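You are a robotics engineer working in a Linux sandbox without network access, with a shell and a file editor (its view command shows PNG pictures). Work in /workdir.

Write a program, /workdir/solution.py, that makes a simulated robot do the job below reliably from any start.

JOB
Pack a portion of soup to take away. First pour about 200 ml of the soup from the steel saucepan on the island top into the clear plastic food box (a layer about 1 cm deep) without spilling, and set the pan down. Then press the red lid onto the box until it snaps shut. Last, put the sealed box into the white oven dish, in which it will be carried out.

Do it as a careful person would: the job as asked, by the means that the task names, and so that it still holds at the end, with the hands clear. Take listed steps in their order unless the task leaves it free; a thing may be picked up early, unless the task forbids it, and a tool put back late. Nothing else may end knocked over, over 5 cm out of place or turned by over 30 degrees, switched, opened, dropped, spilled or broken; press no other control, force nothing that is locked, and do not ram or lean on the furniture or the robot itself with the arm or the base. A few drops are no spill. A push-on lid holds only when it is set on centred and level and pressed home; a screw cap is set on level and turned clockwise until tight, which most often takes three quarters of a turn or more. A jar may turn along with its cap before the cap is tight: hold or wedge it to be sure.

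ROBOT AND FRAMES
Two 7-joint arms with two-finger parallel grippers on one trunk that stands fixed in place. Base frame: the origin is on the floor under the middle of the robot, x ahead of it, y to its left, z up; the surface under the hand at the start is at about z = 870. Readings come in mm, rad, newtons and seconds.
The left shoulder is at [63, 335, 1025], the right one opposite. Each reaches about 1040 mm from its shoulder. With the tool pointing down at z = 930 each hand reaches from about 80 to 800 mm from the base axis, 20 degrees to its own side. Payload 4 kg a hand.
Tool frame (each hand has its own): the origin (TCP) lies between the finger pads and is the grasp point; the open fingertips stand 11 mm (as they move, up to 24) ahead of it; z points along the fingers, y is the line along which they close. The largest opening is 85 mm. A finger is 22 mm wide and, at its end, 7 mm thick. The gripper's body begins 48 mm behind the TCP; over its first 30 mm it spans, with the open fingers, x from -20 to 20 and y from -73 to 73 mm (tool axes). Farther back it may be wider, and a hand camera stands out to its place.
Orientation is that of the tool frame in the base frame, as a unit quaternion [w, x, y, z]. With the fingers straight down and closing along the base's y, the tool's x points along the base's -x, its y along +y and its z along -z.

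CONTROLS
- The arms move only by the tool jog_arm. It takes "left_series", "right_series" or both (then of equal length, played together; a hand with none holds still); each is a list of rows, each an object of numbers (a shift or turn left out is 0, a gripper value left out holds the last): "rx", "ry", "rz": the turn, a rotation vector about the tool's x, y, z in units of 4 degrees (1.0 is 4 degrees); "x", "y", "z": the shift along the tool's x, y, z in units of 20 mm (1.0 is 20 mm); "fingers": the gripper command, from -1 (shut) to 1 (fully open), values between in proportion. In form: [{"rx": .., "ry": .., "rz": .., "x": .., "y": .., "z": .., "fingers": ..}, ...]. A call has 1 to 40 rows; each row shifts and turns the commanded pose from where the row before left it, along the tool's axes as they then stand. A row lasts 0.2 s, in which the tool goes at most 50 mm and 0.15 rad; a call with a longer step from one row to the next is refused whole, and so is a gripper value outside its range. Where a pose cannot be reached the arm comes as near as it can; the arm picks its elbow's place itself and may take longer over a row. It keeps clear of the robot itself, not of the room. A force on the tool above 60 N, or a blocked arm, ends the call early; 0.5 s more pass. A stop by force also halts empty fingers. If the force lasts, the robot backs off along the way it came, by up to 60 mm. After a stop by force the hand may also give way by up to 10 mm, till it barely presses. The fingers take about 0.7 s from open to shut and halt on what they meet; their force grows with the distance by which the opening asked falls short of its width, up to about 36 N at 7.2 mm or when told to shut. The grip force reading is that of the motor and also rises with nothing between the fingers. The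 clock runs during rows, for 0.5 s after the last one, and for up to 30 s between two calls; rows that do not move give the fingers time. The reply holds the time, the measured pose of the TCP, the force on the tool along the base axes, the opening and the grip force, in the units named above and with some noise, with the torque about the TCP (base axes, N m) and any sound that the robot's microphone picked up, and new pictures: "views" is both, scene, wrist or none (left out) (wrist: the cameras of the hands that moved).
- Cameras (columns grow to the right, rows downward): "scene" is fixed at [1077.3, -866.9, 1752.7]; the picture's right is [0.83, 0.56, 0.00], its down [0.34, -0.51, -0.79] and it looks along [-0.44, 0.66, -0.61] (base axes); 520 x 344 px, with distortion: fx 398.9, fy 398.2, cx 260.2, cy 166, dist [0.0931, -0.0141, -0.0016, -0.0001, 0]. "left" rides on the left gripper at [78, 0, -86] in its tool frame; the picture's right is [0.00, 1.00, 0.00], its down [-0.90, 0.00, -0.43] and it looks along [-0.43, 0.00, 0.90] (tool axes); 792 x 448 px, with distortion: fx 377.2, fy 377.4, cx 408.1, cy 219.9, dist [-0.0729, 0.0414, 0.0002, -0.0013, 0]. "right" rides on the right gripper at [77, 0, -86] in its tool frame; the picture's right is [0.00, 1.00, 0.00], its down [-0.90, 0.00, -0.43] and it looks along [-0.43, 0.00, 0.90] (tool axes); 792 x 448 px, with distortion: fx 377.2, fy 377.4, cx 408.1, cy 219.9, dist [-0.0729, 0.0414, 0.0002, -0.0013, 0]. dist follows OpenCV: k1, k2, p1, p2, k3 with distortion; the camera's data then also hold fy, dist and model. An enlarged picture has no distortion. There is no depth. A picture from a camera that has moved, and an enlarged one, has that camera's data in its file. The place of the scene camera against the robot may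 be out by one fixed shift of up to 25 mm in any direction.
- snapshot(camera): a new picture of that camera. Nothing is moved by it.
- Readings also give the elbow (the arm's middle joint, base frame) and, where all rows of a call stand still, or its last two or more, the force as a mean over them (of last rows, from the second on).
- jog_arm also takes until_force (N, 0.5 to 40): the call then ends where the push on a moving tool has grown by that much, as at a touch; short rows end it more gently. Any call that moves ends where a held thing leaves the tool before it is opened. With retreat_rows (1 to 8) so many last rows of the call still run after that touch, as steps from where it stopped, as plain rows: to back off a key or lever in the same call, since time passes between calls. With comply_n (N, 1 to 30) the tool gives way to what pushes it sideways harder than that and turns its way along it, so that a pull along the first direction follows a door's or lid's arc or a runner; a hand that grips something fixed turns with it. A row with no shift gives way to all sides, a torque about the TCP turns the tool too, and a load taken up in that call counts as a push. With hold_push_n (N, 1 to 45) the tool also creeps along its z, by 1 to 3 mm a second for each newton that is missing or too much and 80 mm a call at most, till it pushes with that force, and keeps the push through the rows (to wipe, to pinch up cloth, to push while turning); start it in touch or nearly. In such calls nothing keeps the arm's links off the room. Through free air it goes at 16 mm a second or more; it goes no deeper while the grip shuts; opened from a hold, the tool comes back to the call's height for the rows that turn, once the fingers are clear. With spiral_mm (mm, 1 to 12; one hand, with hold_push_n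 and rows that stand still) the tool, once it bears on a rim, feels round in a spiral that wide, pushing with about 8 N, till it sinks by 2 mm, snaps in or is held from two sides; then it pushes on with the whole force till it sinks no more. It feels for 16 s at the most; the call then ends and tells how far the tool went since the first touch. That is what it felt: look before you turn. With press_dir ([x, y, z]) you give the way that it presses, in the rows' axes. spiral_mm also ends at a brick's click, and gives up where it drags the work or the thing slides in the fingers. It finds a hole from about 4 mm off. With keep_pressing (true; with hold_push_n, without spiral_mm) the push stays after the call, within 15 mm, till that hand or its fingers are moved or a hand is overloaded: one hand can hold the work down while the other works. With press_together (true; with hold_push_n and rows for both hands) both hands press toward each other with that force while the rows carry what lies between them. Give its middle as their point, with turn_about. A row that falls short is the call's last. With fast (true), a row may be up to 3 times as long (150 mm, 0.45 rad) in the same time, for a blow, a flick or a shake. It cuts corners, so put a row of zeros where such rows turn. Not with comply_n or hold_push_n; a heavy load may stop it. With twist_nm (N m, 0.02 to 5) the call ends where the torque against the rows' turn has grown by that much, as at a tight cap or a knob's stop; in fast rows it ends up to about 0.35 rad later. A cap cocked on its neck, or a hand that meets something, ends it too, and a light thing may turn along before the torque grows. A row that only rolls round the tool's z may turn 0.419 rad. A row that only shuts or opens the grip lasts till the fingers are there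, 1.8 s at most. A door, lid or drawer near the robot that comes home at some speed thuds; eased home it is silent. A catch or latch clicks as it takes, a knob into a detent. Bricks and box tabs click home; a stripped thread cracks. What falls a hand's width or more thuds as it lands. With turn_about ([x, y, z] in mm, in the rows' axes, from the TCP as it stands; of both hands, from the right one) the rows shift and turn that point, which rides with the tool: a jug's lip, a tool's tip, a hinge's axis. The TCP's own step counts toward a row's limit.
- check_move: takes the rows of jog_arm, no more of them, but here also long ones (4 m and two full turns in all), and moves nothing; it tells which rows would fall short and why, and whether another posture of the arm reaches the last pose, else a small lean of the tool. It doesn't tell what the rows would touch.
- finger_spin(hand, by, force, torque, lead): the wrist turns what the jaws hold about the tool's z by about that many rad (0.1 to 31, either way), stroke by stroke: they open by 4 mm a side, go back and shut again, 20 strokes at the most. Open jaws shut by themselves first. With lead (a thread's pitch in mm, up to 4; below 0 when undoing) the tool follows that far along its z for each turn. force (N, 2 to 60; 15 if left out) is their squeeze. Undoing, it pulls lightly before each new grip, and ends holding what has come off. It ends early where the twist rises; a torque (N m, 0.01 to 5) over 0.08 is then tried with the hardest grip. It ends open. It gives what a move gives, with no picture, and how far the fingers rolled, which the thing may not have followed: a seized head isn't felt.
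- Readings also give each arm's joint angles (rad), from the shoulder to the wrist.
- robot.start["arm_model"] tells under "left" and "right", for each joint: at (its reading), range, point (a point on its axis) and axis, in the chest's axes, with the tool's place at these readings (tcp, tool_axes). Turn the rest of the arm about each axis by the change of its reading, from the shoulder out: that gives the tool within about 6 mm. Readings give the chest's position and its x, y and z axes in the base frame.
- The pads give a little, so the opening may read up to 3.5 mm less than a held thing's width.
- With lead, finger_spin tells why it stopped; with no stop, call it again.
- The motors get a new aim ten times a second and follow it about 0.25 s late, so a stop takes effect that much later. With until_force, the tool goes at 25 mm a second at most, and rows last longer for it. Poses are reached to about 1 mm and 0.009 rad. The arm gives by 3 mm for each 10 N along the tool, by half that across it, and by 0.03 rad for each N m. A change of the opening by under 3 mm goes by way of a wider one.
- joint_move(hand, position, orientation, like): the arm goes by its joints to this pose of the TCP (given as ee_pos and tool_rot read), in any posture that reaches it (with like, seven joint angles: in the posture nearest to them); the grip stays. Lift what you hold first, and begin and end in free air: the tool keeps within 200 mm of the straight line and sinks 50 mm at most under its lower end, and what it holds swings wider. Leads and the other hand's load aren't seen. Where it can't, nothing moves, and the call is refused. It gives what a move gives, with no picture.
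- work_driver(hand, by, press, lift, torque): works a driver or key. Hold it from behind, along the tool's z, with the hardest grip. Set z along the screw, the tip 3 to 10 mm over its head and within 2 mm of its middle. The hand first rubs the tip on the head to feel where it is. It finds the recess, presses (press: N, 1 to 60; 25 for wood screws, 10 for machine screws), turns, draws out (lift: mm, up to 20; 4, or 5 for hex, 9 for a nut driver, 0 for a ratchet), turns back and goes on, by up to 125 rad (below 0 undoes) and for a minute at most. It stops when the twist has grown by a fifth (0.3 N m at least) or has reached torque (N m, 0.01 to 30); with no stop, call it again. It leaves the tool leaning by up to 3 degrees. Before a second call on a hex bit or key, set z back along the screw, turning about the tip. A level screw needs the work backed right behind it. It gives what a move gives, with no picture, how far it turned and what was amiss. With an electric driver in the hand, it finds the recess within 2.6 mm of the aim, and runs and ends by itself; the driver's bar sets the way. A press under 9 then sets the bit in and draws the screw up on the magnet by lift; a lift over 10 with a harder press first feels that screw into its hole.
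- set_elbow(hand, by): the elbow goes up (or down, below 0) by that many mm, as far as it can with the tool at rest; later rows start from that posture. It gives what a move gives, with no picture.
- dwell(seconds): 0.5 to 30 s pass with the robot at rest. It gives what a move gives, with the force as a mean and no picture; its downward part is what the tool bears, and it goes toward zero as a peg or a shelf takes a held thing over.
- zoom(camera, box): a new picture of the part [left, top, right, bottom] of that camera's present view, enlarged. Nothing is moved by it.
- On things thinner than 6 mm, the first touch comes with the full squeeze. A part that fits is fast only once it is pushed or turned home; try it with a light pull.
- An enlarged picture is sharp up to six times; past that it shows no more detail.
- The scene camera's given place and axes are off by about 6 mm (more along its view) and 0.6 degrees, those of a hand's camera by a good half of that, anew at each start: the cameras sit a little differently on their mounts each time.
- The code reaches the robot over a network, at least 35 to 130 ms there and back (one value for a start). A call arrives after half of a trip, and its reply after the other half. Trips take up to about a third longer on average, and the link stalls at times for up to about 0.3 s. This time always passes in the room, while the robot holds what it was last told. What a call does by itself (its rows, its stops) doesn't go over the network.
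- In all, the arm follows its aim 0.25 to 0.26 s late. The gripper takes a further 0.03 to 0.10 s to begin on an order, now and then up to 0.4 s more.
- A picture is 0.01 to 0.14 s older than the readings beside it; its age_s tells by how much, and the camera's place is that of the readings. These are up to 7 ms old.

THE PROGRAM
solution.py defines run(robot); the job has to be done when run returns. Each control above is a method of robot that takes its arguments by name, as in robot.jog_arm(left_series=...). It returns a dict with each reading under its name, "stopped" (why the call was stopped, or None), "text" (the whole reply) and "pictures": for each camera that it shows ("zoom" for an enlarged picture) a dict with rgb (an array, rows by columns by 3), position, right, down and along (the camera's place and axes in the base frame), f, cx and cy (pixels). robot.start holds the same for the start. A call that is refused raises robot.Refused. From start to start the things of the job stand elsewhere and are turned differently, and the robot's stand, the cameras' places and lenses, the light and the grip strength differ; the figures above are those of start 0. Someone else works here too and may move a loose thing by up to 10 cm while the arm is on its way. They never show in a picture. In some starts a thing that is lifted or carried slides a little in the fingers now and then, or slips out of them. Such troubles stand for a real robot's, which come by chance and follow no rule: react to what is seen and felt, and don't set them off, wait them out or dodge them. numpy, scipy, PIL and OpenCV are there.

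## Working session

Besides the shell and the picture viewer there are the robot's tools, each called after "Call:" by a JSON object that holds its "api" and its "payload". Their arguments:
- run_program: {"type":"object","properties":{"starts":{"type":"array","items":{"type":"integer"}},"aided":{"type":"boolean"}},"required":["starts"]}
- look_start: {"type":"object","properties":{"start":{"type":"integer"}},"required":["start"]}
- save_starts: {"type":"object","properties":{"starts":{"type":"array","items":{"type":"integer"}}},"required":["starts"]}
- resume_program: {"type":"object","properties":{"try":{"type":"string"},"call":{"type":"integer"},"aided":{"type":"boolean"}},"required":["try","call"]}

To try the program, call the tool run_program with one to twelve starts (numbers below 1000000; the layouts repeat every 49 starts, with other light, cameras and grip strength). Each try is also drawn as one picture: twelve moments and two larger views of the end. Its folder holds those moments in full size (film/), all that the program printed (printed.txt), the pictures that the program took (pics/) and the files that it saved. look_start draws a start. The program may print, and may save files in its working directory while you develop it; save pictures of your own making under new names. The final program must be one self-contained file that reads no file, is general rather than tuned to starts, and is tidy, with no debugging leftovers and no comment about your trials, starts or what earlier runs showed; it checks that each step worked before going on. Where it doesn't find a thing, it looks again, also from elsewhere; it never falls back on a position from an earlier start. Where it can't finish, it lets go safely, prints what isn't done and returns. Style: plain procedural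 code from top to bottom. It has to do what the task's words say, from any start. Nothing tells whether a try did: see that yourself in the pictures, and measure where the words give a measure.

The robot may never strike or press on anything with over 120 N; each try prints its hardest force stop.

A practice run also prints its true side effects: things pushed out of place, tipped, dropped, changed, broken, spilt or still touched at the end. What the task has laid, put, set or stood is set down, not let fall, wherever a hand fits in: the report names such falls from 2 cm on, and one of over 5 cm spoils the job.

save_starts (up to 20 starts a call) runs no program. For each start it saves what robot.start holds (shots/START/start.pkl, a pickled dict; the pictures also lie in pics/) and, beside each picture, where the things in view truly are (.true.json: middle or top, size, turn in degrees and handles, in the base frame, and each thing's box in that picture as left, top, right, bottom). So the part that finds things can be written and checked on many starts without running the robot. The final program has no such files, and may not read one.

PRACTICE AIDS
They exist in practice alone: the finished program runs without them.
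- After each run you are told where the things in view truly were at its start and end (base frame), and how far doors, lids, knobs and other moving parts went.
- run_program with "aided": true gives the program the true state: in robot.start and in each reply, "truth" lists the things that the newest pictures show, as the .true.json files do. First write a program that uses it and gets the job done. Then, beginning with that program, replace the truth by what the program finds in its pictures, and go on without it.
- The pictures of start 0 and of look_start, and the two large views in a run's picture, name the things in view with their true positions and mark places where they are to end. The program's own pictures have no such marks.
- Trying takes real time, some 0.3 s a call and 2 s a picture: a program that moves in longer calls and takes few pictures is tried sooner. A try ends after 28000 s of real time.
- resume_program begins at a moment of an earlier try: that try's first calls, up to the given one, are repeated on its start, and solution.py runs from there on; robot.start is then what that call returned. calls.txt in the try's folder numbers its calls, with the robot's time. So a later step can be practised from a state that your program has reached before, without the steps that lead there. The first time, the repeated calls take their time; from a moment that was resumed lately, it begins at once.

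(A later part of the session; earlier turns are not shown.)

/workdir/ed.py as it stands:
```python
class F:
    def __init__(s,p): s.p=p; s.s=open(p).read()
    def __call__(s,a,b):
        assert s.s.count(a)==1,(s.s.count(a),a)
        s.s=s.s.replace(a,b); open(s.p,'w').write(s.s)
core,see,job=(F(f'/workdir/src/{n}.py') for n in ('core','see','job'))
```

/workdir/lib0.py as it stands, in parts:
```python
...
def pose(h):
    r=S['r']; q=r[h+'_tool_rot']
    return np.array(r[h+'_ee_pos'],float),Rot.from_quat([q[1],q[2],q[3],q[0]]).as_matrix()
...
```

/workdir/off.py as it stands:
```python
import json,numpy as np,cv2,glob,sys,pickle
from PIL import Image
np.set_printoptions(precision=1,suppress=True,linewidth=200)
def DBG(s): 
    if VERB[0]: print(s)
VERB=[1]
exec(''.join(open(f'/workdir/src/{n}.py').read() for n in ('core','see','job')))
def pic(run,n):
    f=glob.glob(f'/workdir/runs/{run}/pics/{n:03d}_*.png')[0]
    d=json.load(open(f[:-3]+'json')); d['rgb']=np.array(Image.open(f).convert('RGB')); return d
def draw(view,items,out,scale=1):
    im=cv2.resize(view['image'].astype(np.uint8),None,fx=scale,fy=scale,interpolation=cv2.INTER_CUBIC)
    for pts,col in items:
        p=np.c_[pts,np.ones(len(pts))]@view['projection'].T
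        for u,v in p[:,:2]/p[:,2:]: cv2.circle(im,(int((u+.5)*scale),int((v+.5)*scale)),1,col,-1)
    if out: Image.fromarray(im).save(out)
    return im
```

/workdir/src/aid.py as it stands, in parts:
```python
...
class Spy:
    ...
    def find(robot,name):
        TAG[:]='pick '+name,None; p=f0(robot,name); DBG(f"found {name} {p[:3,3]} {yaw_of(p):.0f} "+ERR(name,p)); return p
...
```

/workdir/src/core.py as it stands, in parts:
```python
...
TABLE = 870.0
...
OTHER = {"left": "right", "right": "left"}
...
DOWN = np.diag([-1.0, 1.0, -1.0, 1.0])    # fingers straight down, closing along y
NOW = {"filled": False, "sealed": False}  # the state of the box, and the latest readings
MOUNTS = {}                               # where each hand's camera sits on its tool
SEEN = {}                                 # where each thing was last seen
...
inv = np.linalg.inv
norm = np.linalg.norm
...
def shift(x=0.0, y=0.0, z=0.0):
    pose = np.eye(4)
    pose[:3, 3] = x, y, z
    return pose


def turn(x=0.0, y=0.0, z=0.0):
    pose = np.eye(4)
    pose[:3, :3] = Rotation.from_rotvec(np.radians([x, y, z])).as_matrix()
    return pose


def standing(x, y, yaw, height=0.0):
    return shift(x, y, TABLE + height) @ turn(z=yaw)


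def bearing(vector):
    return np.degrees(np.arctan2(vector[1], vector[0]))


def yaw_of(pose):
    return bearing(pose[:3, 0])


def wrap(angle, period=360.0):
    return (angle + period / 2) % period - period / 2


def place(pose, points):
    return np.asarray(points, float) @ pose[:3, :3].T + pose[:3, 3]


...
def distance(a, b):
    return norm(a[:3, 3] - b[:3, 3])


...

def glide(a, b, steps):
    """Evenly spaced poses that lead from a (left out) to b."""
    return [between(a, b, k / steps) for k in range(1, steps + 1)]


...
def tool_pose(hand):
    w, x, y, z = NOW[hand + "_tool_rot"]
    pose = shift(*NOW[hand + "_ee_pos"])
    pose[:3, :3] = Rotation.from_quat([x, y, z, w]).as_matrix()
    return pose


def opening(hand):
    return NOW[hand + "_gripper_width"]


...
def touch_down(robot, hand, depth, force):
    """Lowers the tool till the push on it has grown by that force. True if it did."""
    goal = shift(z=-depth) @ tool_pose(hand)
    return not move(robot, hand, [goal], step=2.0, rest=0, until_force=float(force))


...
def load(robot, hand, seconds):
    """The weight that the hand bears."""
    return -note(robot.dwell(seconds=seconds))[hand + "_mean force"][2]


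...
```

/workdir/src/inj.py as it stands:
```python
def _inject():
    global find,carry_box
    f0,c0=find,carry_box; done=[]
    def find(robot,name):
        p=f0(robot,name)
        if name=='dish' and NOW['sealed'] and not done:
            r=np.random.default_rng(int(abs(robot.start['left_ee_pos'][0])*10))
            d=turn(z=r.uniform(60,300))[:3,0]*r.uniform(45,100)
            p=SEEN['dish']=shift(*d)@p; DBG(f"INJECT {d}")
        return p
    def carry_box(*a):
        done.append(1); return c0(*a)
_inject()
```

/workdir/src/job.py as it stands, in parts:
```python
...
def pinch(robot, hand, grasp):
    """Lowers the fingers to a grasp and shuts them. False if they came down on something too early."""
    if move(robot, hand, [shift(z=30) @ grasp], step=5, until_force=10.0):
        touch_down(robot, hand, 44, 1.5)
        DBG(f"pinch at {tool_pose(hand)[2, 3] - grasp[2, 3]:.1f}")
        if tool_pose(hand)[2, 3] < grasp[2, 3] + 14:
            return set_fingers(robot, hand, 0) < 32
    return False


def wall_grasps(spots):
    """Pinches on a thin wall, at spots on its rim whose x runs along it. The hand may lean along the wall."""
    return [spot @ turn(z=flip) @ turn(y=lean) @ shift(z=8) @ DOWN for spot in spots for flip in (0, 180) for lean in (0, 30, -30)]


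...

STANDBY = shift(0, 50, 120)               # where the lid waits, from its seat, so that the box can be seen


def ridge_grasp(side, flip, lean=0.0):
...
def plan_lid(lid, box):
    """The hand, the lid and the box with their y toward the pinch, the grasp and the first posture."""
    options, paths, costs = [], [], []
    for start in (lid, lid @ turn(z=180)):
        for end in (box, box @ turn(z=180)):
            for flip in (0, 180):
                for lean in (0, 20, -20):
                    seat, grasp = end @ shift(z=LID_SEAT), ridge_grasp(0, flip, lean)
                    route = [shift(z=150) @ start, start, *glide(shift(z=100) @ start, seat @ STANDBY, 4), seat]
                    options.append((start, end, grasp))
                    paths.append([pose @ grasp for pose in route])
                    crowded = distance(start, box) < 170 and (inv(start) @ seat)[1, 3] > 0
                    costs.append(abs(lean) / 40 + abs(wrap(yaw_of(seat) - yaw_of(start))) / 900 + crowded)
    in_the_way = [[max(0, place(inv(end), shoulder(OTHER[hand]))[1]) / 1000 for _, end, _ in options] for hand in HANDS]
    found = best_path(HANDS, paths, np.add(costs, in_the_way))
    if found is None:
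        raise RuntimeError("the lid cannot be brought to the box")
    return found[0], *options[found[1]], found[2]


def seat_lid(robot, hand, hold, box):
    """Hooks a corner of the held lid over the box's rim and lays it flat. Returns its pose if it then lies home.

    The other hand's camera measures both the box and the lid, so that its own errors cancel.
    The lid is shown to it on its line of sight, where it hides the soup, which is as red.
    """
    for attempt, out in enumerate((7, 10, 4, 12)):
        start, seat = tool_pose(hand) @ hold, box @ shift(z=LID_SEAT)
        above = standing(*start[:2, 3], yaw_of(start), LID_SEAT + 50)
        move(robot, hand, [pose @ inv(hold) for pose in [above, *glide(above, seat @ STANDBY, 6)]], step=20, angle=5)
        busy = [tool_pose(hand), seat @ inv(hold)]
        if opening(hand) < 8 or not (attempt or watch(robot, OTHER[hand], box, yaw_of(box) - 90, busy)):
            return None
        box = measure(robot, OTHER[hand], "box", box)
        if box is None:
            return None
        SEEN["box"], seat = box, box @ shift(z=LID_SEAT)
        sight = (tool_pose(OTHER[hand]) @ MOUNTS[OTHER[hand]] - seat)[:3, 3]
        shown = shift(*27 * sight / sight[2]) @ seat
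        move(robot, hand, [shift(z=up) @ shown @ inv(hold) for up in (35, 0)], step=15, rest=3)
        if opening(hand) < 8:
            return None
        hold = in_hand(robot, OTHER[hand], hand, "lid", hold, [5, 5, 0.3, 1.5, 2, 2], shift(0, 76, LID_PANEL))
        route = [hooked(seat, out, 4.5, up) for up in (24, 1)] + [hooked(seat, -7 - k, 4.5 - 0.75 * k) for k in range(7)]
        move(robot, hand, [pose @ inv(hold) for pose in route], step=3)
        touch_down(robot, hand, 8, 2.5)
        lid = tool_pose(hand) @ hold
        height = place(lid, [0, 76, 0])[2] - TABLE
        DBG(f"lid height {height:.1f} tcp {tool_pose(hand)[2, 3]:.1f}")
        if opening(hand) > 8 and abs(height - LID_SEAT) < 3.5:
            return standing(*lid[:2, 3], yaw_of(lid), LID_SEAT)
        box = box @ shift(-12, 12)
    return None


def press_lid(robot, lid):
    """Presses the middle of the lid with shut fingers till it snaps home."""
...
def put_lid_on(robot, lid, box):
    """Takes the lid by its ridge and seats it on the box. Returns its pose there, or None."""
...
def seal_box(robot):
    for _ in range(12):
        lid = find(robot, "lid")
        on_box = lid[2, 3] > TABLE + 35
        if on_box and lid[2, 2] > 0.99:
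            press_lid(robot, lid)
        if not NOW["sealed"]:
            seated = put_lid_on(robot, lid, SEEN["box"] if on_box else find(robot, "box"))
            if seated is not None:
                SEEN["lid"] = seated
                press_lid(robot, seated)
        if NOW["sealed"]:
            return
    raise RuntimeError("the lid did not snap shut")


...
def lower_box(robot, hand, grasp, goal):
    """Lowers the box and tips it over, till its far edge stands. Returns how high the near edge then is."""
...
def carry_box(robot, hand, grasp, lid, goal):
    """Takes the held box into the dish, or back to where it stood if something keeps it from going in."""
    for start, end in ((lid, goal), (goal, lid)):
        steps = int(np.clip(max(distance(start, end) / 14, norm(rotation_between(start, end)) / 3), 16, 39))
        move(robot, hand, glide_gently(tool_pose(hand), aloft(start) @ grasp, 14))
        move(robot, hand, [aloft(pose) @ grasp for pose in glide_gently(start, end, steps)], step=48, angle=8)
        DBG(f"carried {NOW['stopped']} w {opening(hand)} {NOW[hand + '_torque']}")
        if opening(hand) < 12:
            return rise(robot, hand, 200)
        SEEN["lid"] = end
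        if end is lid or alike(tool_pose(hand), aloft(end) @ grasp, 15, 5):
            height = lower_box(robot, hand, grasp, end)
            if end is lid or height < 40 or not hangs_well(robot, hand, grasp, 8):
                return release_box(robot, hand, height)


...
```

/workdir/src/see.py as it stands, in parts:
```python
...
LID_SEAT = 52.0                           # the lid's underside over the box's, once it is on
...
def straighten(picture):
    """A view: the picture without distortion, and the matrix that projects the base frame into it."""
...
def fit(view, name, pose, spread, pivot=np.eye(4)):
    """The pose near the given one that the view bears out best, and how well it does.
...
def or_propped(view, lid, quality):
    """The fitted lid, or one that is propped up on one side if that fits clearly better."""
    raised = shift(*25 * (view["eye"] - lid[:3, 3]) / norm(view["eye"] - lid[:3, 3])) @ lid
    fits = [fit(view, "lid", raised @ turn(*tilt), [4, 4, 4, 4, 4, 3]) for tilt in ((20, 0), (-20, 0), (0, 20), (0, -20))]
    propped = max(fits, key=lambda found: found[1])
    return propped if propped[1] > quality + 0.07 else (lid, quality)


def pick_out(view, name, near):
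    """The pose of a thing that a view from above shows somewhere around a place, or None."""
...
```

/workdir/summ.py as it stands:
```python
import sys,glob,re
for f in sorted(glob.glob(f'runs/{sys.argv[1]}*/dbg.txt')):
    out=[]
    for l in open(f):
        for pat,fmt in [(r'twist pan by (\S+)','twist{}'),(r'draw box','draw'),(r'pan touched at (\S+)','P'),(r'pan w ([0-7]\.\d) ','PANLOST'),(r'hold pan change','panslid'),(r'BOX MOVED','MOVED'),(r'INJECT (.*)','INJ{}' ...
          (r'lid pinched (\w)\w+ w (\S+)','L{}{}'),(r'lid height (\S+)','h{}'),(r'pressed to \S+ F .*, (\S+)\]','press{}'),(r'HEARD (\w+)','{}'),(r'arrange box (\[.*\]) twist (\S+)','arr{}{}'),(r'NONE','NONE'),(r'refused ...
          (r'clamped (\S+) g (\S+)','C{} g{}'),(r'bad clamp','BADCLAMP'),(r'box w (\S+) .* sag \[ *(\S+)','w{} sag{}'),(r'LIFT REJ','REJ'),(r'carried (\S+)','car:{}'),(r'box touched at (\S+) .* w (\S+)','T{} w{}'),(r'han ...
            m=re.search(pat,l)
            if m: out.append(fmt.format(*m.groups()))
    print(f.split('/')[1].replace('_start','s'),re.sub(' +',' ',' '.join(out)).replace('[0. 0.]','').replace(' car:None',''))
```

Call:
{"api": "run_program", "payload": {"starts": [148,152,156,157,160,161,162,170,171,173,174,176], "aided": true}}

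```text
start 148: the program ran to its end; ended at 536 s after 223 calls; force stops 0; side effects: none; picture: runs/057_start148/film.png
truly, at the start (base frame, mm): saucepan middle [504.0, -523.0, 919.0], turned -65.0 degrees; food box middle [355.0, -144.0, 900.0], turned 74.0 degrees; oven dish middle [843.0, -1.0, 900.0], turned -54.0 degrees; lid middle [340.0, 220.0, 883.0], turned 180.0 degrees
truly, at the end (base frame, mm): saucepan middle [478.0, -508.0, 919.0], turned -88.0 degrees; food box middle [866.0, -26.0, 906.0], turned -144.0 degrees; oven dish middle [843.0, -1.0, 900.0], turned -54.0 degrees
Poured about 214 ml of soup, by weight.
cpu 23.461206312999998

start 152: the program ran to its end; ended at 481 s after 214 calls; force stops 0; side effects: none; picture: runs/057_start152/film.png
truly, at the start (base frame, mm): saucepan middle [516.0, -492.0, 919.0], turned -66.0 degrees; food box middle [438.0, -155.0, 900.0], turned 73.0 degrees; oven dish middle [894.0, 33.0, 900.0], turned 29.0 degrees; lid middle [390.0, 320.0, 883.0], turned 180.0 degrees
truly, at the end (base frame, mm): saucepan middle [485.0, -496.0, 919.0], turned -95.0 degrees; food box middle [859.0, -15.0, 906.0], turned 28.0 degrees; oven dish middle [894.0, 32.0, 900.0], turned 29.0 degrees
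Poured about 204 ml of soup, by weight.
Not done: putting the box into the dish (the lid cannot be brought to the box).
cpu 21.509496557000002

start 156: the program ran to its end; ended at 431 s after 169 calls; force stops 0; side effects: none; picture: runs/057_start156/film.png
truly, at the start (base frame, mm): saucepan middle [474.0, -566.0, 919.0], turned -136.0 degrees; food box middle [430.0, -157.0, 900.0], turned 125.0 degrees; oven dish middle [789.0, 47.0, 900.0], turned -77.0 degrees; lid middle [390.0, 220.0, 883.0], turned 180.0 degrees
truly, at the end (base frame, mm): saucepan middle [475.0, -563.0, 919.0], turned -133.0 degrees; food box middle [801.0, 19.0, 906.0], turned -167.0 degrees; oven dish middle [789.0, 47.0, 900.0], turned -77.0 degrees
Poured about 198 ml of soup, by weight.
cpu 18.048292258

start 157: the program ran to its end; ended at 429 s after 213 calls; force stops 0; side effects: food box/cap on the floor; picture: runs/057_start157/film.png
truly, at the start (base frame, mm): saucepan middle [532.0, -401.0, 919.0], turned -54.0 degrees; food box middle [499.0, 44.0, 900.0], turned 79.0 degrees; oven dish middle [974.0, 101.0, 900.0], turned 6.0 degrees; lid middle [440.0, 270.0, 883.0], turned 180.0 degrees
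truly, at the end (base frame, mm): saucepan middle [526.0, -399.0, 919.0], turned -55.0 degrees; food box middle [504.0, 40.0, 900.0], turned 77.0 degrees; oven dish middle [974.0, 101.0, 900.0], turned 6.0 degrees
Poured about 196 ml of soup, by weight.
Not done: sealing the box, putting the box into the dish (the lid was not found).
cpu 25.108010375

start 160: the program ran to its end; ended at 459 s after 182 calls; force stops 0; side effects: none; picture: runs/057_start160/film.png
truly, at the start (base frame, mm): saucepan middle [417.0, -298.0, 919.0], turned 95.0 degrees; food box middle [375.0, 27.0, 900.0], turned -101.0 degrees; oven dish middle [856.0, 42.0, 900.0], turned -1.0 degrees; lid middle [340.0, 270.0, 883.0], turned 180.0 degrees
truly, at the end (base frame, mm): saucepan middle [417.0, -298.0, 919.0], turned 96.0 degrees; food box middle [889.0, 43.0, 906.0], turned 88.0 degrees; oven dish middle [856.0, 42.0, 900.0], turned -1.0 degrees
Poured about 189 ml of soup, by weight.
cpu 18.141555381000003

start 161: the program ran to its end; ended at 468 s after 190 calls; force stops 0; side effects: none; picture: runs/057_start161/film.png
truly, at the start (base frame, mm): saucepan middle [481.0, -392.0, 919.0], turned -36.0 degrees; food box middle [541.0, -50.0, 900.0], turned -114.0 degrees; oven dish middle [956.0, 104.0, 900.0], turned -131.0 degrees; lid middle [390.0, 270.0, 883.0], turned 180.0 degrees
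truly, at the end (base frame, mm): saucepan middle [439.0, -410.0, 919.0], turned -72.0 degrees; food box middle [963.0, 106.0, 906.0], turned -131.0 degrees; oven dish middle [956.0, 104.0, 900.0], turned -131.0 degrees
Poured about 189 ml of soup, by weight.
cpu 19.908303309

start 162: the program ran to its end; ended at 548 s after 245 calls; force stops 0; side effects: none; picture: runs/057_start162/film.png
truly, at the start (base frame, mm): saucepan middle [463.0, -551.0, 919.0], turned -98.0 degrees; food box middle [430.0, -104.0, 900.0], turned 113.0 degrees; oven dish middle [898.0, 113.0, 900.0], turned 149.0 degrees; lid middle [390.0, 220.0, 883.0], turned 180.0 degrees
truly, at the end (base frame, mm): saucepan middle [436.0, -539.0, 919.0], turned -118.0 degrees; food box middle [923.0, 104.0, 906.0], turned -121.0 degrees; oven dish middle [898.0, 113.0, 900.0], turned 149.0 degrees
Poured about 190 ml of soup, by weight.
cpu 23.916245502000002

start 170: the program ran to its end; ended at 454 s after 181 calls; force stops 0; side effects: none; picture: runs/057_start170/film.png
truly, at the start (base frame, mm): saucepan middle [375.0, -612.0, 919.0], turned -106.0 degrees; food box middle [398.0, -288.0, 900.0], turned 30.0 degrees; oven dish middle [799.0, -135.0, 900.0], turned -25.0 degrees; lid middle [340.0, 270.0, 883.0], turned 180.0 degrees
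truly, at the end (base frame, mm): saucepan middle [403.0, -611.0, 919.0], turned -87.0 degrees; food box middle [831.0, -146.0, 906.0], turned 66.0 degrees; oven dish middle [799.0, -135.0, 900.0], turned -25.0 degrees
Poured about 208 ml of soup, by weight.
cpu 19.339427531

start 171: the program ran to its end; ended at 435 s after 167 calls; force stops 0; side effects: none; picture: runs/057_start171/film.png
truly, at the start (base frame, mm): saucepan middle [558.0, -402.0, 919.0], turned 172.0 degrees; food box middle [458.0, -158.0, 900.0], turned -92.0 degrees; oven dish middle [957.0, -223.0, 900.0], turned 172.0 degrees; lid middle [440.0, 220.0, 883.0], turned 180.0 degrees
truly, at the end (base frame, mm): saucepan middle [593.0, -476.0, 919.0], turned -127.0 degrees; food box middle [990.0, -226.0, 906.0], turned -98.0 degrees; oven dish middle [957.0, -223.0, 900.0], turned 172.0 degrees
Poured about 199 ml of soup, by weight.
cpu 16.057707172

start 173: the program ran to its end; ended at 400 s after 173 calls; force stops 0; side effects: none; picture: runs/057_start173/film.png
truly, at the start (base frame, mm): saucepan middle [604.0, -289.0, 919.0], turned -5.0 degrees; food box middle [502.0, -2.0, 900.0], turned 159.0 degrees; oven dish middle [910.0, 286.0, 900.0], turned -124.0 degrees; lid middle [390.0, 270.0, 883.0], turned 180.0 degrees
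truly, at the end (base frame, mm): saucepan middle [554.0, -337.0, 919.0], turned -63.0 degrees; food box middle [916.0, 286.0, 906.0], turned -124.0 degrees; oven dish middle [910.0, 286.0, 900.0], turned -124.0 degrees
Poured about 209 ml of soup, by weight.
cpu 16.067630544

start 174: the program ran to its end; ended at 458 s after 191 calls; force stops 0; side effects: none; picture: runs/057_start174/film.png
truly, at the start (base frame, mm): saucepan middle [551.0, -351.0, 919.0], turned -28.0 degrees; food box middle [431.0, 91.0, 900.0], turned -92.0 degrees; oven dish middle [848.0, 104.0, 900.0], turned -58.0 degrees; lid middle [390.0, 320.0, 883.0], turned 180.0 degrees
truly, at the end (base frame, mm): saucepan middle [531.0, -372.0, 919.0], turned -56.0 degrees; food box middle [868.0, 82.0, 906.0], turned 31.0 degrees; oven dish middle [848.0, 104.0, 900.0], turned -58.0 degrees
Poured about 200 ml of soup, by weight.
cpu 20.474750983

start 176: the program ran to its end; ended at 521 s after 225 calls; force stops 0; side effects: none; picture: runs/057_start176/film.png
truly, at the start (base frame, mm): saucepan middle [485.0, -548.0, 919.0], turned 137.0 degrees; food box middle [501.0, -79.0, 900.0], turned 16.0 degrees; oven dish middle [882.0, 87.0, 900.0], turned 13.0 degrees; lid middle [390.0, 270.0, 883.0], turned 180.0 degrees
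truly, at the end (base frame, mm): saucepan middle [504.0, -569.0, 919.0], turned 139.0 degrees; food box middle [916.0, 93.0, 906.0], turned -77.0 degrees; oven dish middle [882.0, 87.0, 900.0], turned 13.0 degrees
Poured about 196 ml of soup, by weight.
cpu 20.155937246
```

```bash
cd /workdir; python3 summ.py 057; grep -v cand runs/057_start157/dbg.txt | sed -n '/dosed/,$p' | cut -c1-170 | head -50
```

```text
057s148 twist-40 P PANLOST P dose 2.20 LT11.8 h53.8 snap press18.0 INJ[-62.1 32.1 0. ] arr75 INJ[-62.1 32.1 0. ] C20.4 g37.7 w20.4 sag1.9 T51.5 w20.4 T51.1 w20.4 w20.4 sag1. T15.2 w20.4 C20.4 g37.6 w20.4 sag1.8 T13.0 w20.4 in[-34.5 -5.8 52.7]
057s152 twist-60 P dose 2.10 LT12.1 LT12.0 LT12.1 h53.1 snap press14.0 INJ[-45. -54.1 0. ] arr-75 INJ[-45. -54.1 0. ] C20.3 g40.9 w20.3 sag2.8 T29.4 w20.3 T28.8 w20.3 pop rim press18.4
057s156 P dose 2.04 LT11.9 h53.0 snap press14.5 INJ[-46.1 -23.1 0. ] arr30 INJ[-46.1 -23.1 0. ] C21.1 g23.4 w20.5 sag2.5 T55.1 w20.5 T54.5 w20.5 w20.5 sag2. T15.9 w20.5 C21.0 g23.2 w20.3 sag2.4 T16.8 w20.3 in[-30.7 -6.6 55.7]
057s157 twist-20 P dose 2.02 LT11.9 LT12.2 press37.4 thud
057s160 P dose 1.95 LT11.9 h53.0 snap press14.5 INJ[ 3.7 90.7 0. ] arr75 INJ[ 3.7 90.7 0. ] C20.6 g41.6 w20.6 sag2. T55.4 w20.6 T55.3 w20.6 w20.6 sag2.3 T13.7 w20.6 C20.6 g41.9 w20.6 sag2. T11.9 w20.6 in[34.7 0.6 54.6]
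057s161 twist-40 P dose 1.95 LT11.8 h53.0 snap press15.9 INJ[ 7.3 -68.2 0. ] arr-60 INJ[ 7.3 -68.2 0. ] C20.7 g28.3 w20.6 sag0.9 T44.9 w20.6 T46.2 w20.6 w20.6 sag0.4 T16.7 w20.6 C20.5 g28.9 w20.5 sag1.3 T15.7 w20.5 rim in[ 7.1 -5.2 57.4]
057s162 P dose 1.96 LT12.0 press35.5 LT11.8 press38.5 LT12.1 h52.4 snap press15.7 INJ[-31.1 -40.1 0. ] arr45 INJ[-31.1 -40.1 0. ] C20.9 g26.6 w20.5 sag2.6 T55.7 w20.5 T55.4 w20.5 w20.5 sag2. T15.8 w20.5 C21.3 g26.1 w20.4 sag2.2 T16.6 w20.4 in[-28.2 -5.7 56.4]
057s170 P dose 2.14 LT11.9 h52.8 snap press13.9 INJ[-50.6 55.3 0. ] arr-45 INJ[-50.6 55.3 0. ] C20.9 g32.8 w20.6 sag1.6 T52.7 w20.6 T52.4 w20.6 w20.6 sag1.9 T13.5 w20.6 C20.8 g32.7 w20.4 sag2. T14.0 w20.4 in[-35. -4.1 58.1]
057s171 P dose 2.05 LT11.9 h53.0 snap press13.1 INJ[-31.1 -40.1 0. ] arr75 INJ[-31.1 -40.1 0. ] C20.4 g32.2 w20.7 sag2.5 T53.7 w20.7 T53.5 w20.7 w20.7 sag2.2 T15.2 w20.7 C20.8 g32.1 w20.3 sag1.6 T14.5 w20.3 in[-36.2 -2.9 54.8]
057s173 twist-80 P dose 2.15 LT12.0 h53.1 snap press18.0 INJ[ 4.5 86.3 0. ] C20.2 g30.5 w20.2 sag2.2 T54.5 w20.2 T54.5 w20.2 w20.2 sag2.3 T14.9 w20.2 C20.2 g30.9 w20.2 sag2.7 T15.3 w20.2 rim in[ 5.1 -7.1 52.8]
057s174 twist-60 P dose 2.06 LT12.5 h53.0 snap press13.7 INJ[-43.3 -65.7 0. ] arr75 INJ[-43.3 -65.7 0. ] C20.8 g22.9 w20.1 sag2.6 T55.0 w20.1 T55.0 w20.1 w20.1 sag2.6 T15.0 w20.1 C20.6 g23.1 w20.2 sag2.7 T16.1 w20.2 in[-30.9 -6.1 54. ]
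057s176 P PANLOST P dose 2.02 LT11.9 press36.2 LT11.9 h54.1 snap press12.4 INJ[-31.3 35.3 0. ] C20.4 g38.8 w20.4 sag0.9 T55.4 w20.4 T55.1 w20.4 w20.4 sag0.7 T13.4 w20.4 C20.5 g38.5 w20.5 sag1.3 T14.3 w20.5 in[36.7 -1.6 56. ]
158s dosed 2.02 #14 err [-0.8 -1.   0.8] rot [ 0.1  0.3 -0.3] clearance 98
164s   pan w 20.2 g 19.0 of 23.6 F [-0.2, -0.4, -9.4] None
172s pan low, load 8.3; down 925.8 [-1.0, 1.0, -5.4]
188s   view left az 0 station (80, 400) cost 0.00
188s found lid [445.1 267.8 876. ] 0 #16 err [ 4.6 -2.2  1.2] rot [0.5 0.6 0.2]
192s   view left az 0 station (80, 400) cost 0.00
192s found box [502.1  40.7 870. ] 79 #17 err [-2.6 -3.6  0. ] rot [ 0.   0.  -0.1]
192s lid plan left [-0.3  0.2 -0.4  1.6  0.1  1.3 -0. ]
198s     measured lid q 0.82
198s   measure lid #18 err [ 4.6 -1.3  0.7] rot [ 0.1  0.3 -0. ]
200s     measured lid q 0.78
200s   measure lid #19 err [ 5.1 -0.9  0.6] rot [ 0.2 -0.3  0.3]
207s pinch at -1.6
208s lid pinched True w 11.9 None
217s   view left az 0 station (80, 400) cost 0.00
217s found lid [439.5 285.1 876.1] 4 #20 err [ 3.9 -2.2  1.3] rot [0.5 2.  0. ]
220s   view left az 0 station (80, 400) cost 0.00
220s found box [502.3  40.7 870. ] 79 #21 err [-2.6 -3.9  0. ] rot [ 0.   0.  -0.2]
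220s lid plan left [-0.1  0.1 -0.   1.6  0.   1.3  0. ]
226s     measured lid q 0.83
226s   measure lid #22 err [ 4.3 -1.3  1. ] rot [ 0.2  0.8 -0.4]
228s     measured lid q 0.80
228s   measure lid #23 err [ 4.4 -1.2  0.5] rot [ 0.6 -0.1 -0.1]
235s pinch at -2.0
236s lid pinched True w 12.2 None
250s   view left az 0 station (80, 400) cost 0.00
254s   view left az 0 station (80, 400) cost 0.00
254s found lid [468.2  95.8 925.5] 59 #25 err [-1.3 -5.8  0. ] rot [-5.9  3.2  0.7]
266s press from 964.4
274s pressed to 962.9 F [-7.9, 5.6, 37.4]
275s lid plan left [ 0.5  0.1  0.1  1.6 -0.1  1.4 -1.5]
283s     measured lid q 0.78
283s   measure lid #26 err [ 1.3 -1.8 -0.9] rot [-7.7  1.8  0.1]
285s     measured lid q 0.80
285s   measure lid #27 err [-1.  -1.3 -0.7] rot [-8.7  1.3  0.5]
293s pinch at -14.3
303s   view left az 0 station (80, 400) cost 0.00
306s   view left az 0 station (80, 400) cost 0.00
306s found lid [401.8 128.7 919.2] 53 #29 err [-0.3 -5.  18.7] rot [-27.   -2.1  -0.4]
306s lid plan left [-0.9 -0.2 -0.7  2.1 -0.7  1.3 -0.4]
314s     measured lid q 0.68
314s   measure lid #30 err [12.7 -1.2 15.7] rot [-23.   -7.5  -0.9]
315s     measured lid q 0.73
315s   measure lid #31 err [ 7.6 -0.5 14.1] rot [-23.5  -9.3  -0.5]
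324s pinch at -12.8
325s HEARD thud
333s   view left az 0 station (80, 400) cost 0.00
341s   view right az 0 station (80, 400) cost 0.00
344s   view right az 0 station (65, 580) cost 0.15
353s   view left az 0 station (80, 400) cost 0.00
```

View /workdir/runs/057_start157/film.png

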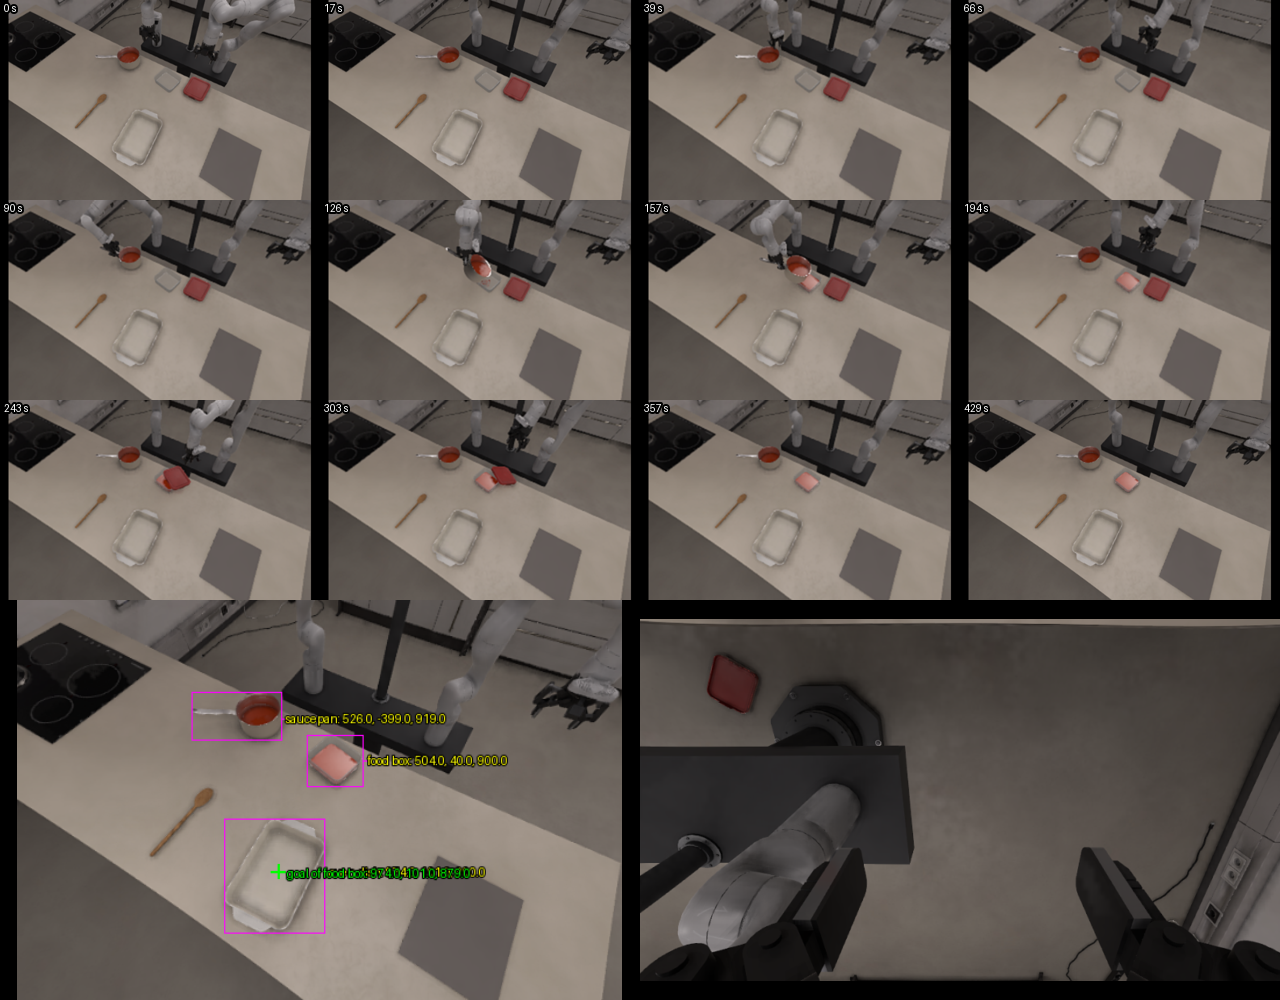

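```bash
cd /workdir; python3 - <<'EOF'
from ed import *
# gentle pinch
job("touch_down(robot, hand, 44, 1.5)","touch_down(robot, hand, 35, 1.5)")
job("@ turn(y=lean) @ shift(z=8) @ DOWN for spot","@ turn(y=lean) @ DOWN for spot")
# supported side
job('''                    crowded = distance(start, box) < 170 and (inv(start) @ seat)[1, 3] > 0
                    costs.append(abs(lean) / 40 + abs(wrap(yaw_of(seat) - yaw_of(start))) / 900 + crowded)
''','''                    overhangs = distance(start, box) < 150 and (inv(start) @ seat)[1, 3] < -15
                    costs.append(abs(lean) / 40 + abs(wrap(yaw_of(seat) - yaw_of(start))) / 900 + overhangs)
''')
job('''    """The hand, the lid and the box with their y toward the pinch, the grasp and the first posture."""
''','''    """The hand, the lid and the box with their y toward the pinch, the grasp and the first posture.

    A lid that lies askew on the box is not pinched where it overhangs, for that would tip it off.
    """
''')
# standby
job('''STANDBY = shift(0, 50, 120)               # where the lid waits, from its seat, so that the box can be seen

''','''def standby(seat):
    """Where the lid is held while the box is measured: high over it, and away from the table's edge."""
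    return shift(*55 * turn(z=bearing(seat[:3, 3]))[:3, 0]) @ seat @ shift(0, 45, 120)

''')
job("seat @ STANDBY, 4)","standby(seat), 4)")
job("seat @ STANDBY, 6)","standby(seat), 6)")
# propped height
see('''    raised = shift(*25 * (view["eye"] - lid[:3, 3]) / norm(view["eye"] - lid[:3, 3])) @ lid
    fits = [fit(view, "lid", raised @ turn(*tilt), [4, 4, 4, 4, 4, 3])''','''    raised = toward(view["eye"], lid, TABLE + 35 - lid[2, 3])
    fits = [fit(view, "lid", raised @ turn(*tilt), [4, 4, 5, 4, 4, 3])''')
core('''def glide(a, b, steps):''','''def toward(point, pose, height):
    """The pose shifted toward a point above it, till it has risen by that height."""
    way = point - pose[:3, 3]
    return shift(*height * way / way[2]) @ pose


def glide(a, b, steps):''')
job('''        sight = (tool_pose(OTHER[hand]) @ MOUNTS[OTHER[hand]] - seat)[:3, 3]
        shown = shift(*27 * sight / sight[2]) @ seat
''','''        shown = toward((tool_pose(OTHER[hand]) @ MOUNTS[OTHER[hand]])[:3, 3], seat, 27)
''')
job('''        height = place(lid, [0, 76, 0])[2] - TABLE
''','''        height = place(inv(box) @ lid, [0, 76, 0])[2]
''')
job('''            return standing(*lid[:2, 3], yaw_of(lid), LID_SEAT)
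        box''','''            SEEN["box"] = shift(*(lid - box)[:2, 3]) @ box
            return SEEN["box"] @ shift(z=LID_SEAT)
        box''')
job('''        on_box = lid[2, 3] > TABLE + 35
        if on_box and lid[2, 2] > 0.99:
            press_lid(robot, lid)
        if not NOW["sealed"]:
            seated = put_lid_on(robot, lid, SEEN["box"] if on_box else find(robot, "box"))
''','''        off_seat = distance(lid, SEEN["box"] @ shift(z=LID_SEAT))
        if off_seat < 20 and lid[2, 2] > 0.99:
            press_lid(robot, lid)
        if not NOW["sealed"]:
            hides_box = lid[2, 3] > TABLE + 20 and off_seat < 170
            seated = put_lid_on(robot, lid, SEEN["box"] if hides_box else find(robot, "box"))
''')
job('''        if not NOW["sealed"]:
            seal_box(robot)
''','''        if not NOW["sealed"]:
            SEEN["box"] = standing(*SEEN["lid"][:2, 3], yaw_of(SEEN["lid"]), SEEN["lid"][2, 3] - TABLE - LID_SEAT)
            seal_box(robot)
''')
job('''            height = lower_box(robot, hand, grasp, end)
            if end is lid or height < 40 or not''','''            width = opening(hand)
            height = lower_box(robot, hand, grasp, end)
            sagged = opening(hand) < width - 0.35
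            if end is lid or height < (40 if sagged else 24) or not''')
EOF
grep -h "carried\|box touched" runs/05[2467]*/dbg.txt | sed -E 's/.*carried None w ([0-9.]+).*/\n\1/; s/.*touched at ([0-9.]+) .* w ([0-9.]+) .*/T\1 w\2/' | tr '\n' ' ' | sed 's/  / | /g'; echo
cat > /tmp/t.py <<'EOF'
exec(open('/workdir/off.py').read())
VERB[0]=0; NOW['filled']=True
for f in sorted(glob.glob('runs/05[1267]*/log*.pkl')):
    L=pickle.load(open(f,'rb'))
    if L['tag']!='pick lid' or L['camera']=='scene' or 'lid' not in L['seen']: continue
    t=L['truth']['lid']
    if t['tilt']<5 and t['centre'][2]<933: continue
    v=straighten(L['pic']); c=v['eye']+v['along']*(v['eye'][2]-920)/-v['along'][2]
    p=pick_out(v,'lid',standing(*c[:2],0))
    print(f[5:],t['centre'],t['tilt'],None if p is None else (place(p,[0,0,8.5])-t['centre'],round(np.degrees(np.arccos(p[2,2])))), 'box',L['truth']['food box']['centre'])
EOF
export MALLOC_TRIM_THRESHOLD_=1000000000 MALLOC_MMAP_THRESHOLD_=1000000000 OMP_NUM_THREADS=1 OPENBLAS_NUM_THREADS=1; python3 /tmp/t.py; grep -n "STANDBY" plantest.py src/aid.py
```

```text
 20.0 T47.1 w16.9 420s carried stopped in row 28 (left hand): the held thing left the tool; the commanded pose is now the measured one w 0.0 [-0.01, 0.02, 0.0] | 20.7 T14.5 w19.8 | 20.1 T16.1 w20.1 | 20.2 T10.3 w20.2 | 20.1 T14.8 w20.1 | 19.8 T13.7 w19.8 | 20.6 T10.2 w20.6 | 20.1 T18.8 w20.1 | 20.0 T38.2 w18.5 | 20.4 T11.3 w20.4 | 20.2 T10.5 w20.2 | 20.4 T34.3 w19.6 | 20.3 T36.9 w19.3 | 20.4 T34.8 w19.8 | 20.4 T16.2 w20.4 | 20.6 T16.5 w20.6 | 20.5 T37.9 w18.8 | 20.5 T17.0 w20.5 | 20.4 T17.4 w20.4 | 20.4 T15.1 w20.4 | 20.2 T14.0 w20.2 | 20.3 T13.9 w20.3 | 20.5 T21.2 w19.8 | 20.4 T15.3 w20.4 | 20.5 T14.6 w20.5 | 20.4 T14.5 w20.4 | 20.3 T17.4 w20.3 | 20.5 T14.1 w20.5 | 20.4 T13.6 w20.4 | 20.3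 T16.3 w20.3 | 20.5 T13.3 w20.5 | 20.5 T18.8 w20.5 | 20.7 T13.5 w20.7 | 20.6 T15.8 w20.6 | 20.2 T17.6 w20.2 | 20.4 T51.5 w20.4 T51.1 w20.4 | 20.4 T15.2 w20.4 | 20.4 T13.0 w20.4 | 20.3 T29.4 w20.3 T28.8 w20.3 | 20.5 T55.1 w20.5 T54.5 w20.5 | 20.5 T15.9 w20.5 | 20.3 T16.8 w20.3 | 20.6 T55.4 w20.6 T55.3 w20.6 | 20.6 T13.7 w20.6 | 20.6 T11.9 w20.6 | 20.6 T44.9 w20.6 T46.2 w20.6 | 20.6 T16.7 w20.6 | 20.5 T15.7 w20.5 | 20.5 T55.7 w20.5 T55.4 w20.5 | 20.5 T15.8 w20.5 | 20.4 T16.6 w20.4 | 20.6 T52.7 w20.6 T52.4 w20.6 | 20.6 T13.5 w20.6 | 20.4 T14.0 w20.4 | 20.7 T53.7 w20.7 T53.5 w20.7 | 20.7 T15.2 w20.7 | 20.3 T14.5 w20.3 | 20.2 T54.5 w20.2 T54.5 w20.2 | 20.2 T14.9 w20.2 | 20.2 T15.3 w20.2 | 20.1 T55.0 w20.1 T55.0 w20.1 | 20.1 T15.0 w20.1 | 20.2 T16.1 w20.2 | 20.4 T55.4 w20.4 T55.1 w20.4 | 20.4 T13.4 w20.4 | 20.5 T14.3 w20.5 
051_start15/log029.pkl [927.0, 99.0, 937.0] 0 (array([-0.6, -1.2, -0.2]), 0) box [927.0, 99.0, 906.0]
051_start22/log034.pkl [849.0, 283.0, 961.0] 28 (array([  6.4,   2.4, -29.1]), 23) box [843.0, 295.0, 935.0]
051_start22/log036.pkl [849.0, 283.0, 961.0] 28 (array([ -6.6,   9.4, -29.4]), 3) box [843.0, 295.0, 935.0]
051_start23/log030.pkl [824.0, -148.0, 937.0] 0 (array([ 1.2,  1. , -5.7]), 1) box [824.0, -148.0, 906.0]
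051_start24/log030.pkl [987.0, -222.0, 935.0] 0 (array([-1.6, -2.2, -0.8]), 1) box [987.0, -222.0, 906.0]
051_start26/log030.pkl [921.0, 286.0, 935.0] 0 (array([ 3.3, -0.9, -2.9]), 0) box [921.0, 286.0, 906.0]
051_start29/log035.pkl [913.0, 86.0, 935.0] 0 (array([ 4.8, -0.3, -0.1]), 0) box [913.0, 86.0, 906.0]
051_start30/log021.pkl [486.0, 22.0, 938.0] 6 (array([ 2.9,  2.5, -7.4]), 4) box [485.0, 31.0, 900.0]
051_start30/log022.pkl [486.0, 22.0, 938.0] 6 (array([ 2.1,  2.6, -5.6]), 6) box [485.0, 31.0, 900.0]
051_start30/log034.pkl [1011.0, -1.0, 935.0] 0 (array([ 4.2,  2.4, -3.9]), 0) box [1011.0, -1.0, 906.0]
051_start31/log032.pkl [816.0, -142.0, 935.0] 0 (array([ 2.1,  5.6, -0.2]), 1) box [816.0, -142.0, 906.0]
051_start33/log035.pkl [940.0, -96.0, 935.0] 0 (array([ 3.8,  3.2, -3.1]), 0) box [940.0, -96.0, 906.0]
051_start44/log031.pkl [792.0, 83.0, 935.0] 0 (array([-4.2,  3.9, -0.9]), 0) box [792.0, 83.0, 906.0]
052_start21/log041.pkl [734.0, 157.0, 935.0] 0 (array([ 3.9,  4.3, -2.3]), 0) box [734.0, 157.0, 906.0]
052_start22/log041.pkl [885.0, 235.0, 934.0] 37 None box [818.0, 283.0, 937.0]
052_start22/log044.pkl [885.0, 235.0, 934.0] 37 None box [818.0, 283.0, 937.0]
052_start22/log048.pkl [885.0, 235.0, 934.0] 37 None box [818.0, 283.0, 937.0]
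052_start22/log050.pkl [885.0, 235.0, 934.0] 37 None box [818.0, 283.0, 937.0]
052_start27/log033.pkl [872.0, 76.0, 935.0] 0 (array([ 6.8,  2.6, -3.2]), 1) box [872.0, 76.0, 906.0]
052_start34/log027.pkl [476.0, 21.0, 942.0] 9 None box [456.0, 20.0, 900.0]
052_start34/log029.pkl [476.0, 21.0, 942.0] 9 (array([-6.3,  3.7, -7.1]), 7) box [456.0, 20.0, 900.0]
052_start34/log032.pkl [461.0, 19.0, 944.0] 3 (array([ 1.5,  2. , -8.2]), 2) box [456.0, 20.0, 900.0]
052_start34/log045.pkl [783.0, 87.0, 935.0] 0 (array([ 0.5,  2.7, -2.5]), 1) box [783.0, 87.0, 906.0]
052_start36/log028.pkl [806.0, 235.0, 937.0] 0 (array([ 1.6,  2.2, -3.4]), 0) box [805.0, 235.0, 906.0]
052_start37/log028.pkl [929.0, 193.0, 937.0] 0 (array([-1.6,  2.8, -4.1]), 0) box [929.0, 193.0, 906.0]
052_start39/log028.pkl [826.0, -78.0, 935.0] 0 (array([ 2.5,  3. , -2.1]), 1) box [826.0, -78.0, 906.0]
052_start40/log026.pkl [942.0, 78.0, 935.0] 0 (array([ 0.8, -2.5,  0.1]), 0) box [942.0, 78.0, 906.0]
052_start41/log025.pkl [870.0, 25.0, 935.0] 0 (array([ 0.8, -0.3, -1.7]), 1) box [870.0, 25.0, 906.0]
052_start42/log029.pkl [835.0, 171.0, 935.0] 0 (array([ 3.5,  3.7, -0.2]), 1) box [835.0, 171.0, 906.0]
052_start43/log028.pkl [908.0, 66.0, 935.0] 0 (array([-0.4, -0.2, -1.7]), 1) box [908.0, 66.0, 906.0]
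052_start46/log029.pkl [866.0, -44.0, 935.0] 0 (array([ 2.8,  2. , -2.2]), 0) box [866.0, -44.0, 906.0]
056_start100/log033.pkl [751.0, 103.0, 935.0] 0 (array([-1.9,  2.4, -2.2]), 1) box [751.0, 103.0, 906.0]
056_start114/log030.pkl [563.0, 914.0, 935.0] 0 (array([ 1. , -0.2,  0.7]), 0) box [563.0, 914.0, 906.0]
056_start117/log039.pkl [858.0, 193.0, 935.0] 0 (array([2.9, 0.7, 0.3]), 1) box [858.0, 193.0, 906.0]
056_start118/log030.pkl [925.0, -47.0, 937.0] 0 (array([ 1.9,  3.3, -4.5]), 0) box [925.0, -47.0, 906.0]
056_start119/log038.pkl [728.0, 158.0, 935.0] 0 (array([ 0.8,  2.1, -1.8]), 1) box [728.0, 158.0, 906.0]
056_start120/log034.pkl [857.0, 241.0, 935.0] 0 (array([ 2.6, -0.2, -1.4]), 0) box [857.0, 241.0, 906.0]
056_start123/log032.pkl [822.0, -41.0, 935.0] 0 (array([-3.3, -1.9, -3.1]), 1) box [822.0, -41.0, 906.0]
056_start126/log031.pkl [959.0, 56.0, 935.0] 0 (array([ 4.7, -5.4, -1.1]), 1) box [959.0, 56.0, 906.0]
056_start130/log032.pkl [989.0, 253.0, 937.0] 0 (array([ 3.2,  2.9, -2.5]), 1) box [989.0, 253.0, 906.0]
056_start133/log039.pkl [991.0, -98.0, 935.0] 0 (array([ 4.6, -1.9, -1.6]), 1) box [991.0, -98.0, 906.0]
056_start136/log032.pkl [886.0, 252.0, 937.0] 0 (array([ 3.9,  0.8, -2.7]), 0) box [887.0, 252.0, 906.0]
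056_start143/log036.pkl [949.0, 43.0, 937.0] 0 (array([ 1.3,  1. , -1.4]), 0) box [949.0, 44.0, 906.0]
057_start148/log044.pkl [866.0, -26.0, 935.0] 0 (array([ 2.1,  1.4, -3.2]), 1) box [866.0, -26.0, 906.0]
057_start152/log039.pkl [860.0, -16.0, 942.0] 3 (array([ 4.3,  1.9, -5.2]), 2) box [860.0, -15.0, 906.0]
057_start156/log034.pkl [801.0, 19.0, 935.0] 0 (array([ 2.3,  1.6, -0.7]), 1) box [801.0, 19.0, 906.0]
057_start157/log024.pkl [464.0, 100.0, 934.0] 8 (array([ 5.2, -1.2, -0.3]), 7) box [499.0, 44.0, 900.0]
057_start157/log025.pkl [464.0, 100.0, 934.0] 8 (array([ 3.7, -3.5, -0.5]), 7) box [499.0, 44.0, 900.0]
057_start157/log028.pkl [398.0, 132.0, 909.0] 24 (array([ 2.1, -2.1,  2.6]), 25) box [504.0, 40.0, 900.0]
057_start157/log029.pkl [398.0, 132.0, 909.0] 24 (array([ 2. , -1.6,  0.9]), 26) box [504.0, 40.0, 900.0]
057_start160/log037.pkl [889.0, 43.0, 935.0] 0 (array([ 2.7,  1.5, -0.9]), 0) box [889.0, 43.0, 906.0]
057_start161/log037.pkl [963.0, 106.0, 935.0] 0 (array([-0.5, -0.3,  2.1]), 1) box [963.0, 106.0, 906.0]
057_start162/log018.pkl [423.0, -83.0, 938.0] 6 (array([ 1.1, -2.9, -5.5]), 5) box [430.0, -104.0, 900.0]
057_start162/log019.pkl [423.0, -83.0, 938.0] 6 (array([-1.5,  0.6, -3.8]), 5) box [430.0, -104.0, 900.0]
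057_start162/log023.pkl [423.0, -64.0, 937.0] 7 (array([-0.8,  0.9, -2.1]), 6) box [430.0, -104.0, 900.0]
057_start162/log043.pkl [923.0, 104.0, 937.0] 0 (array([ 1.4, -1.7, -3.1]), 0) box [923.0, 104.0, 906.0]
057_start170/log037.pkl [831.0, -146.0, 935.0] 0 (array([6.5, 1.8, 1. ]), 0) box [831.0, -146.0, 906.0]
057_start171/log034.pkl [990.0, -226.0, 935.0] 0 (array([ 6. , -0.3, -0.9]), 0) box [990.0, -226.0, 906.0]
057_start173/log035.pkl [916.0, 286.0, 935.0] 0 (array([-0.2, -2.2, -3.5]), 1) box [916.0, 286.0, 906.0]
057_start174/log039.pkl [868.0, 82.0, 935.0] 0 (array([ 5.6,  0.4, -2.7]), 0) box [868.0, 82.0, 906.0]
057_start176/log025.pkl [494.0, -112.0, 937.0] 7 (array([ 3. ,  1.6, -2.3]), 4) box [501.0, -79.0, 900.0]
057_start176/log026.pkl [494.0, -112.0, 937.0] 7 (array([ 2.2,  0.8, -1.4]), 5) box [501.0, -79.0, 900.0]
057_start176/log043.pkl [916.0, 93.0, 935.0] 0 (array([ 4. , -3.1, -0.2]), 1) box [916.0, 93.0, 906.0]
plantest.py:34:        watch(None,OTHER[p[0]],p[2],yaw_of(p[2])-90,[p[2]@shift(z=52)@STANDBY@p[3],p[2]@shift(z=52)@p[3]])
```

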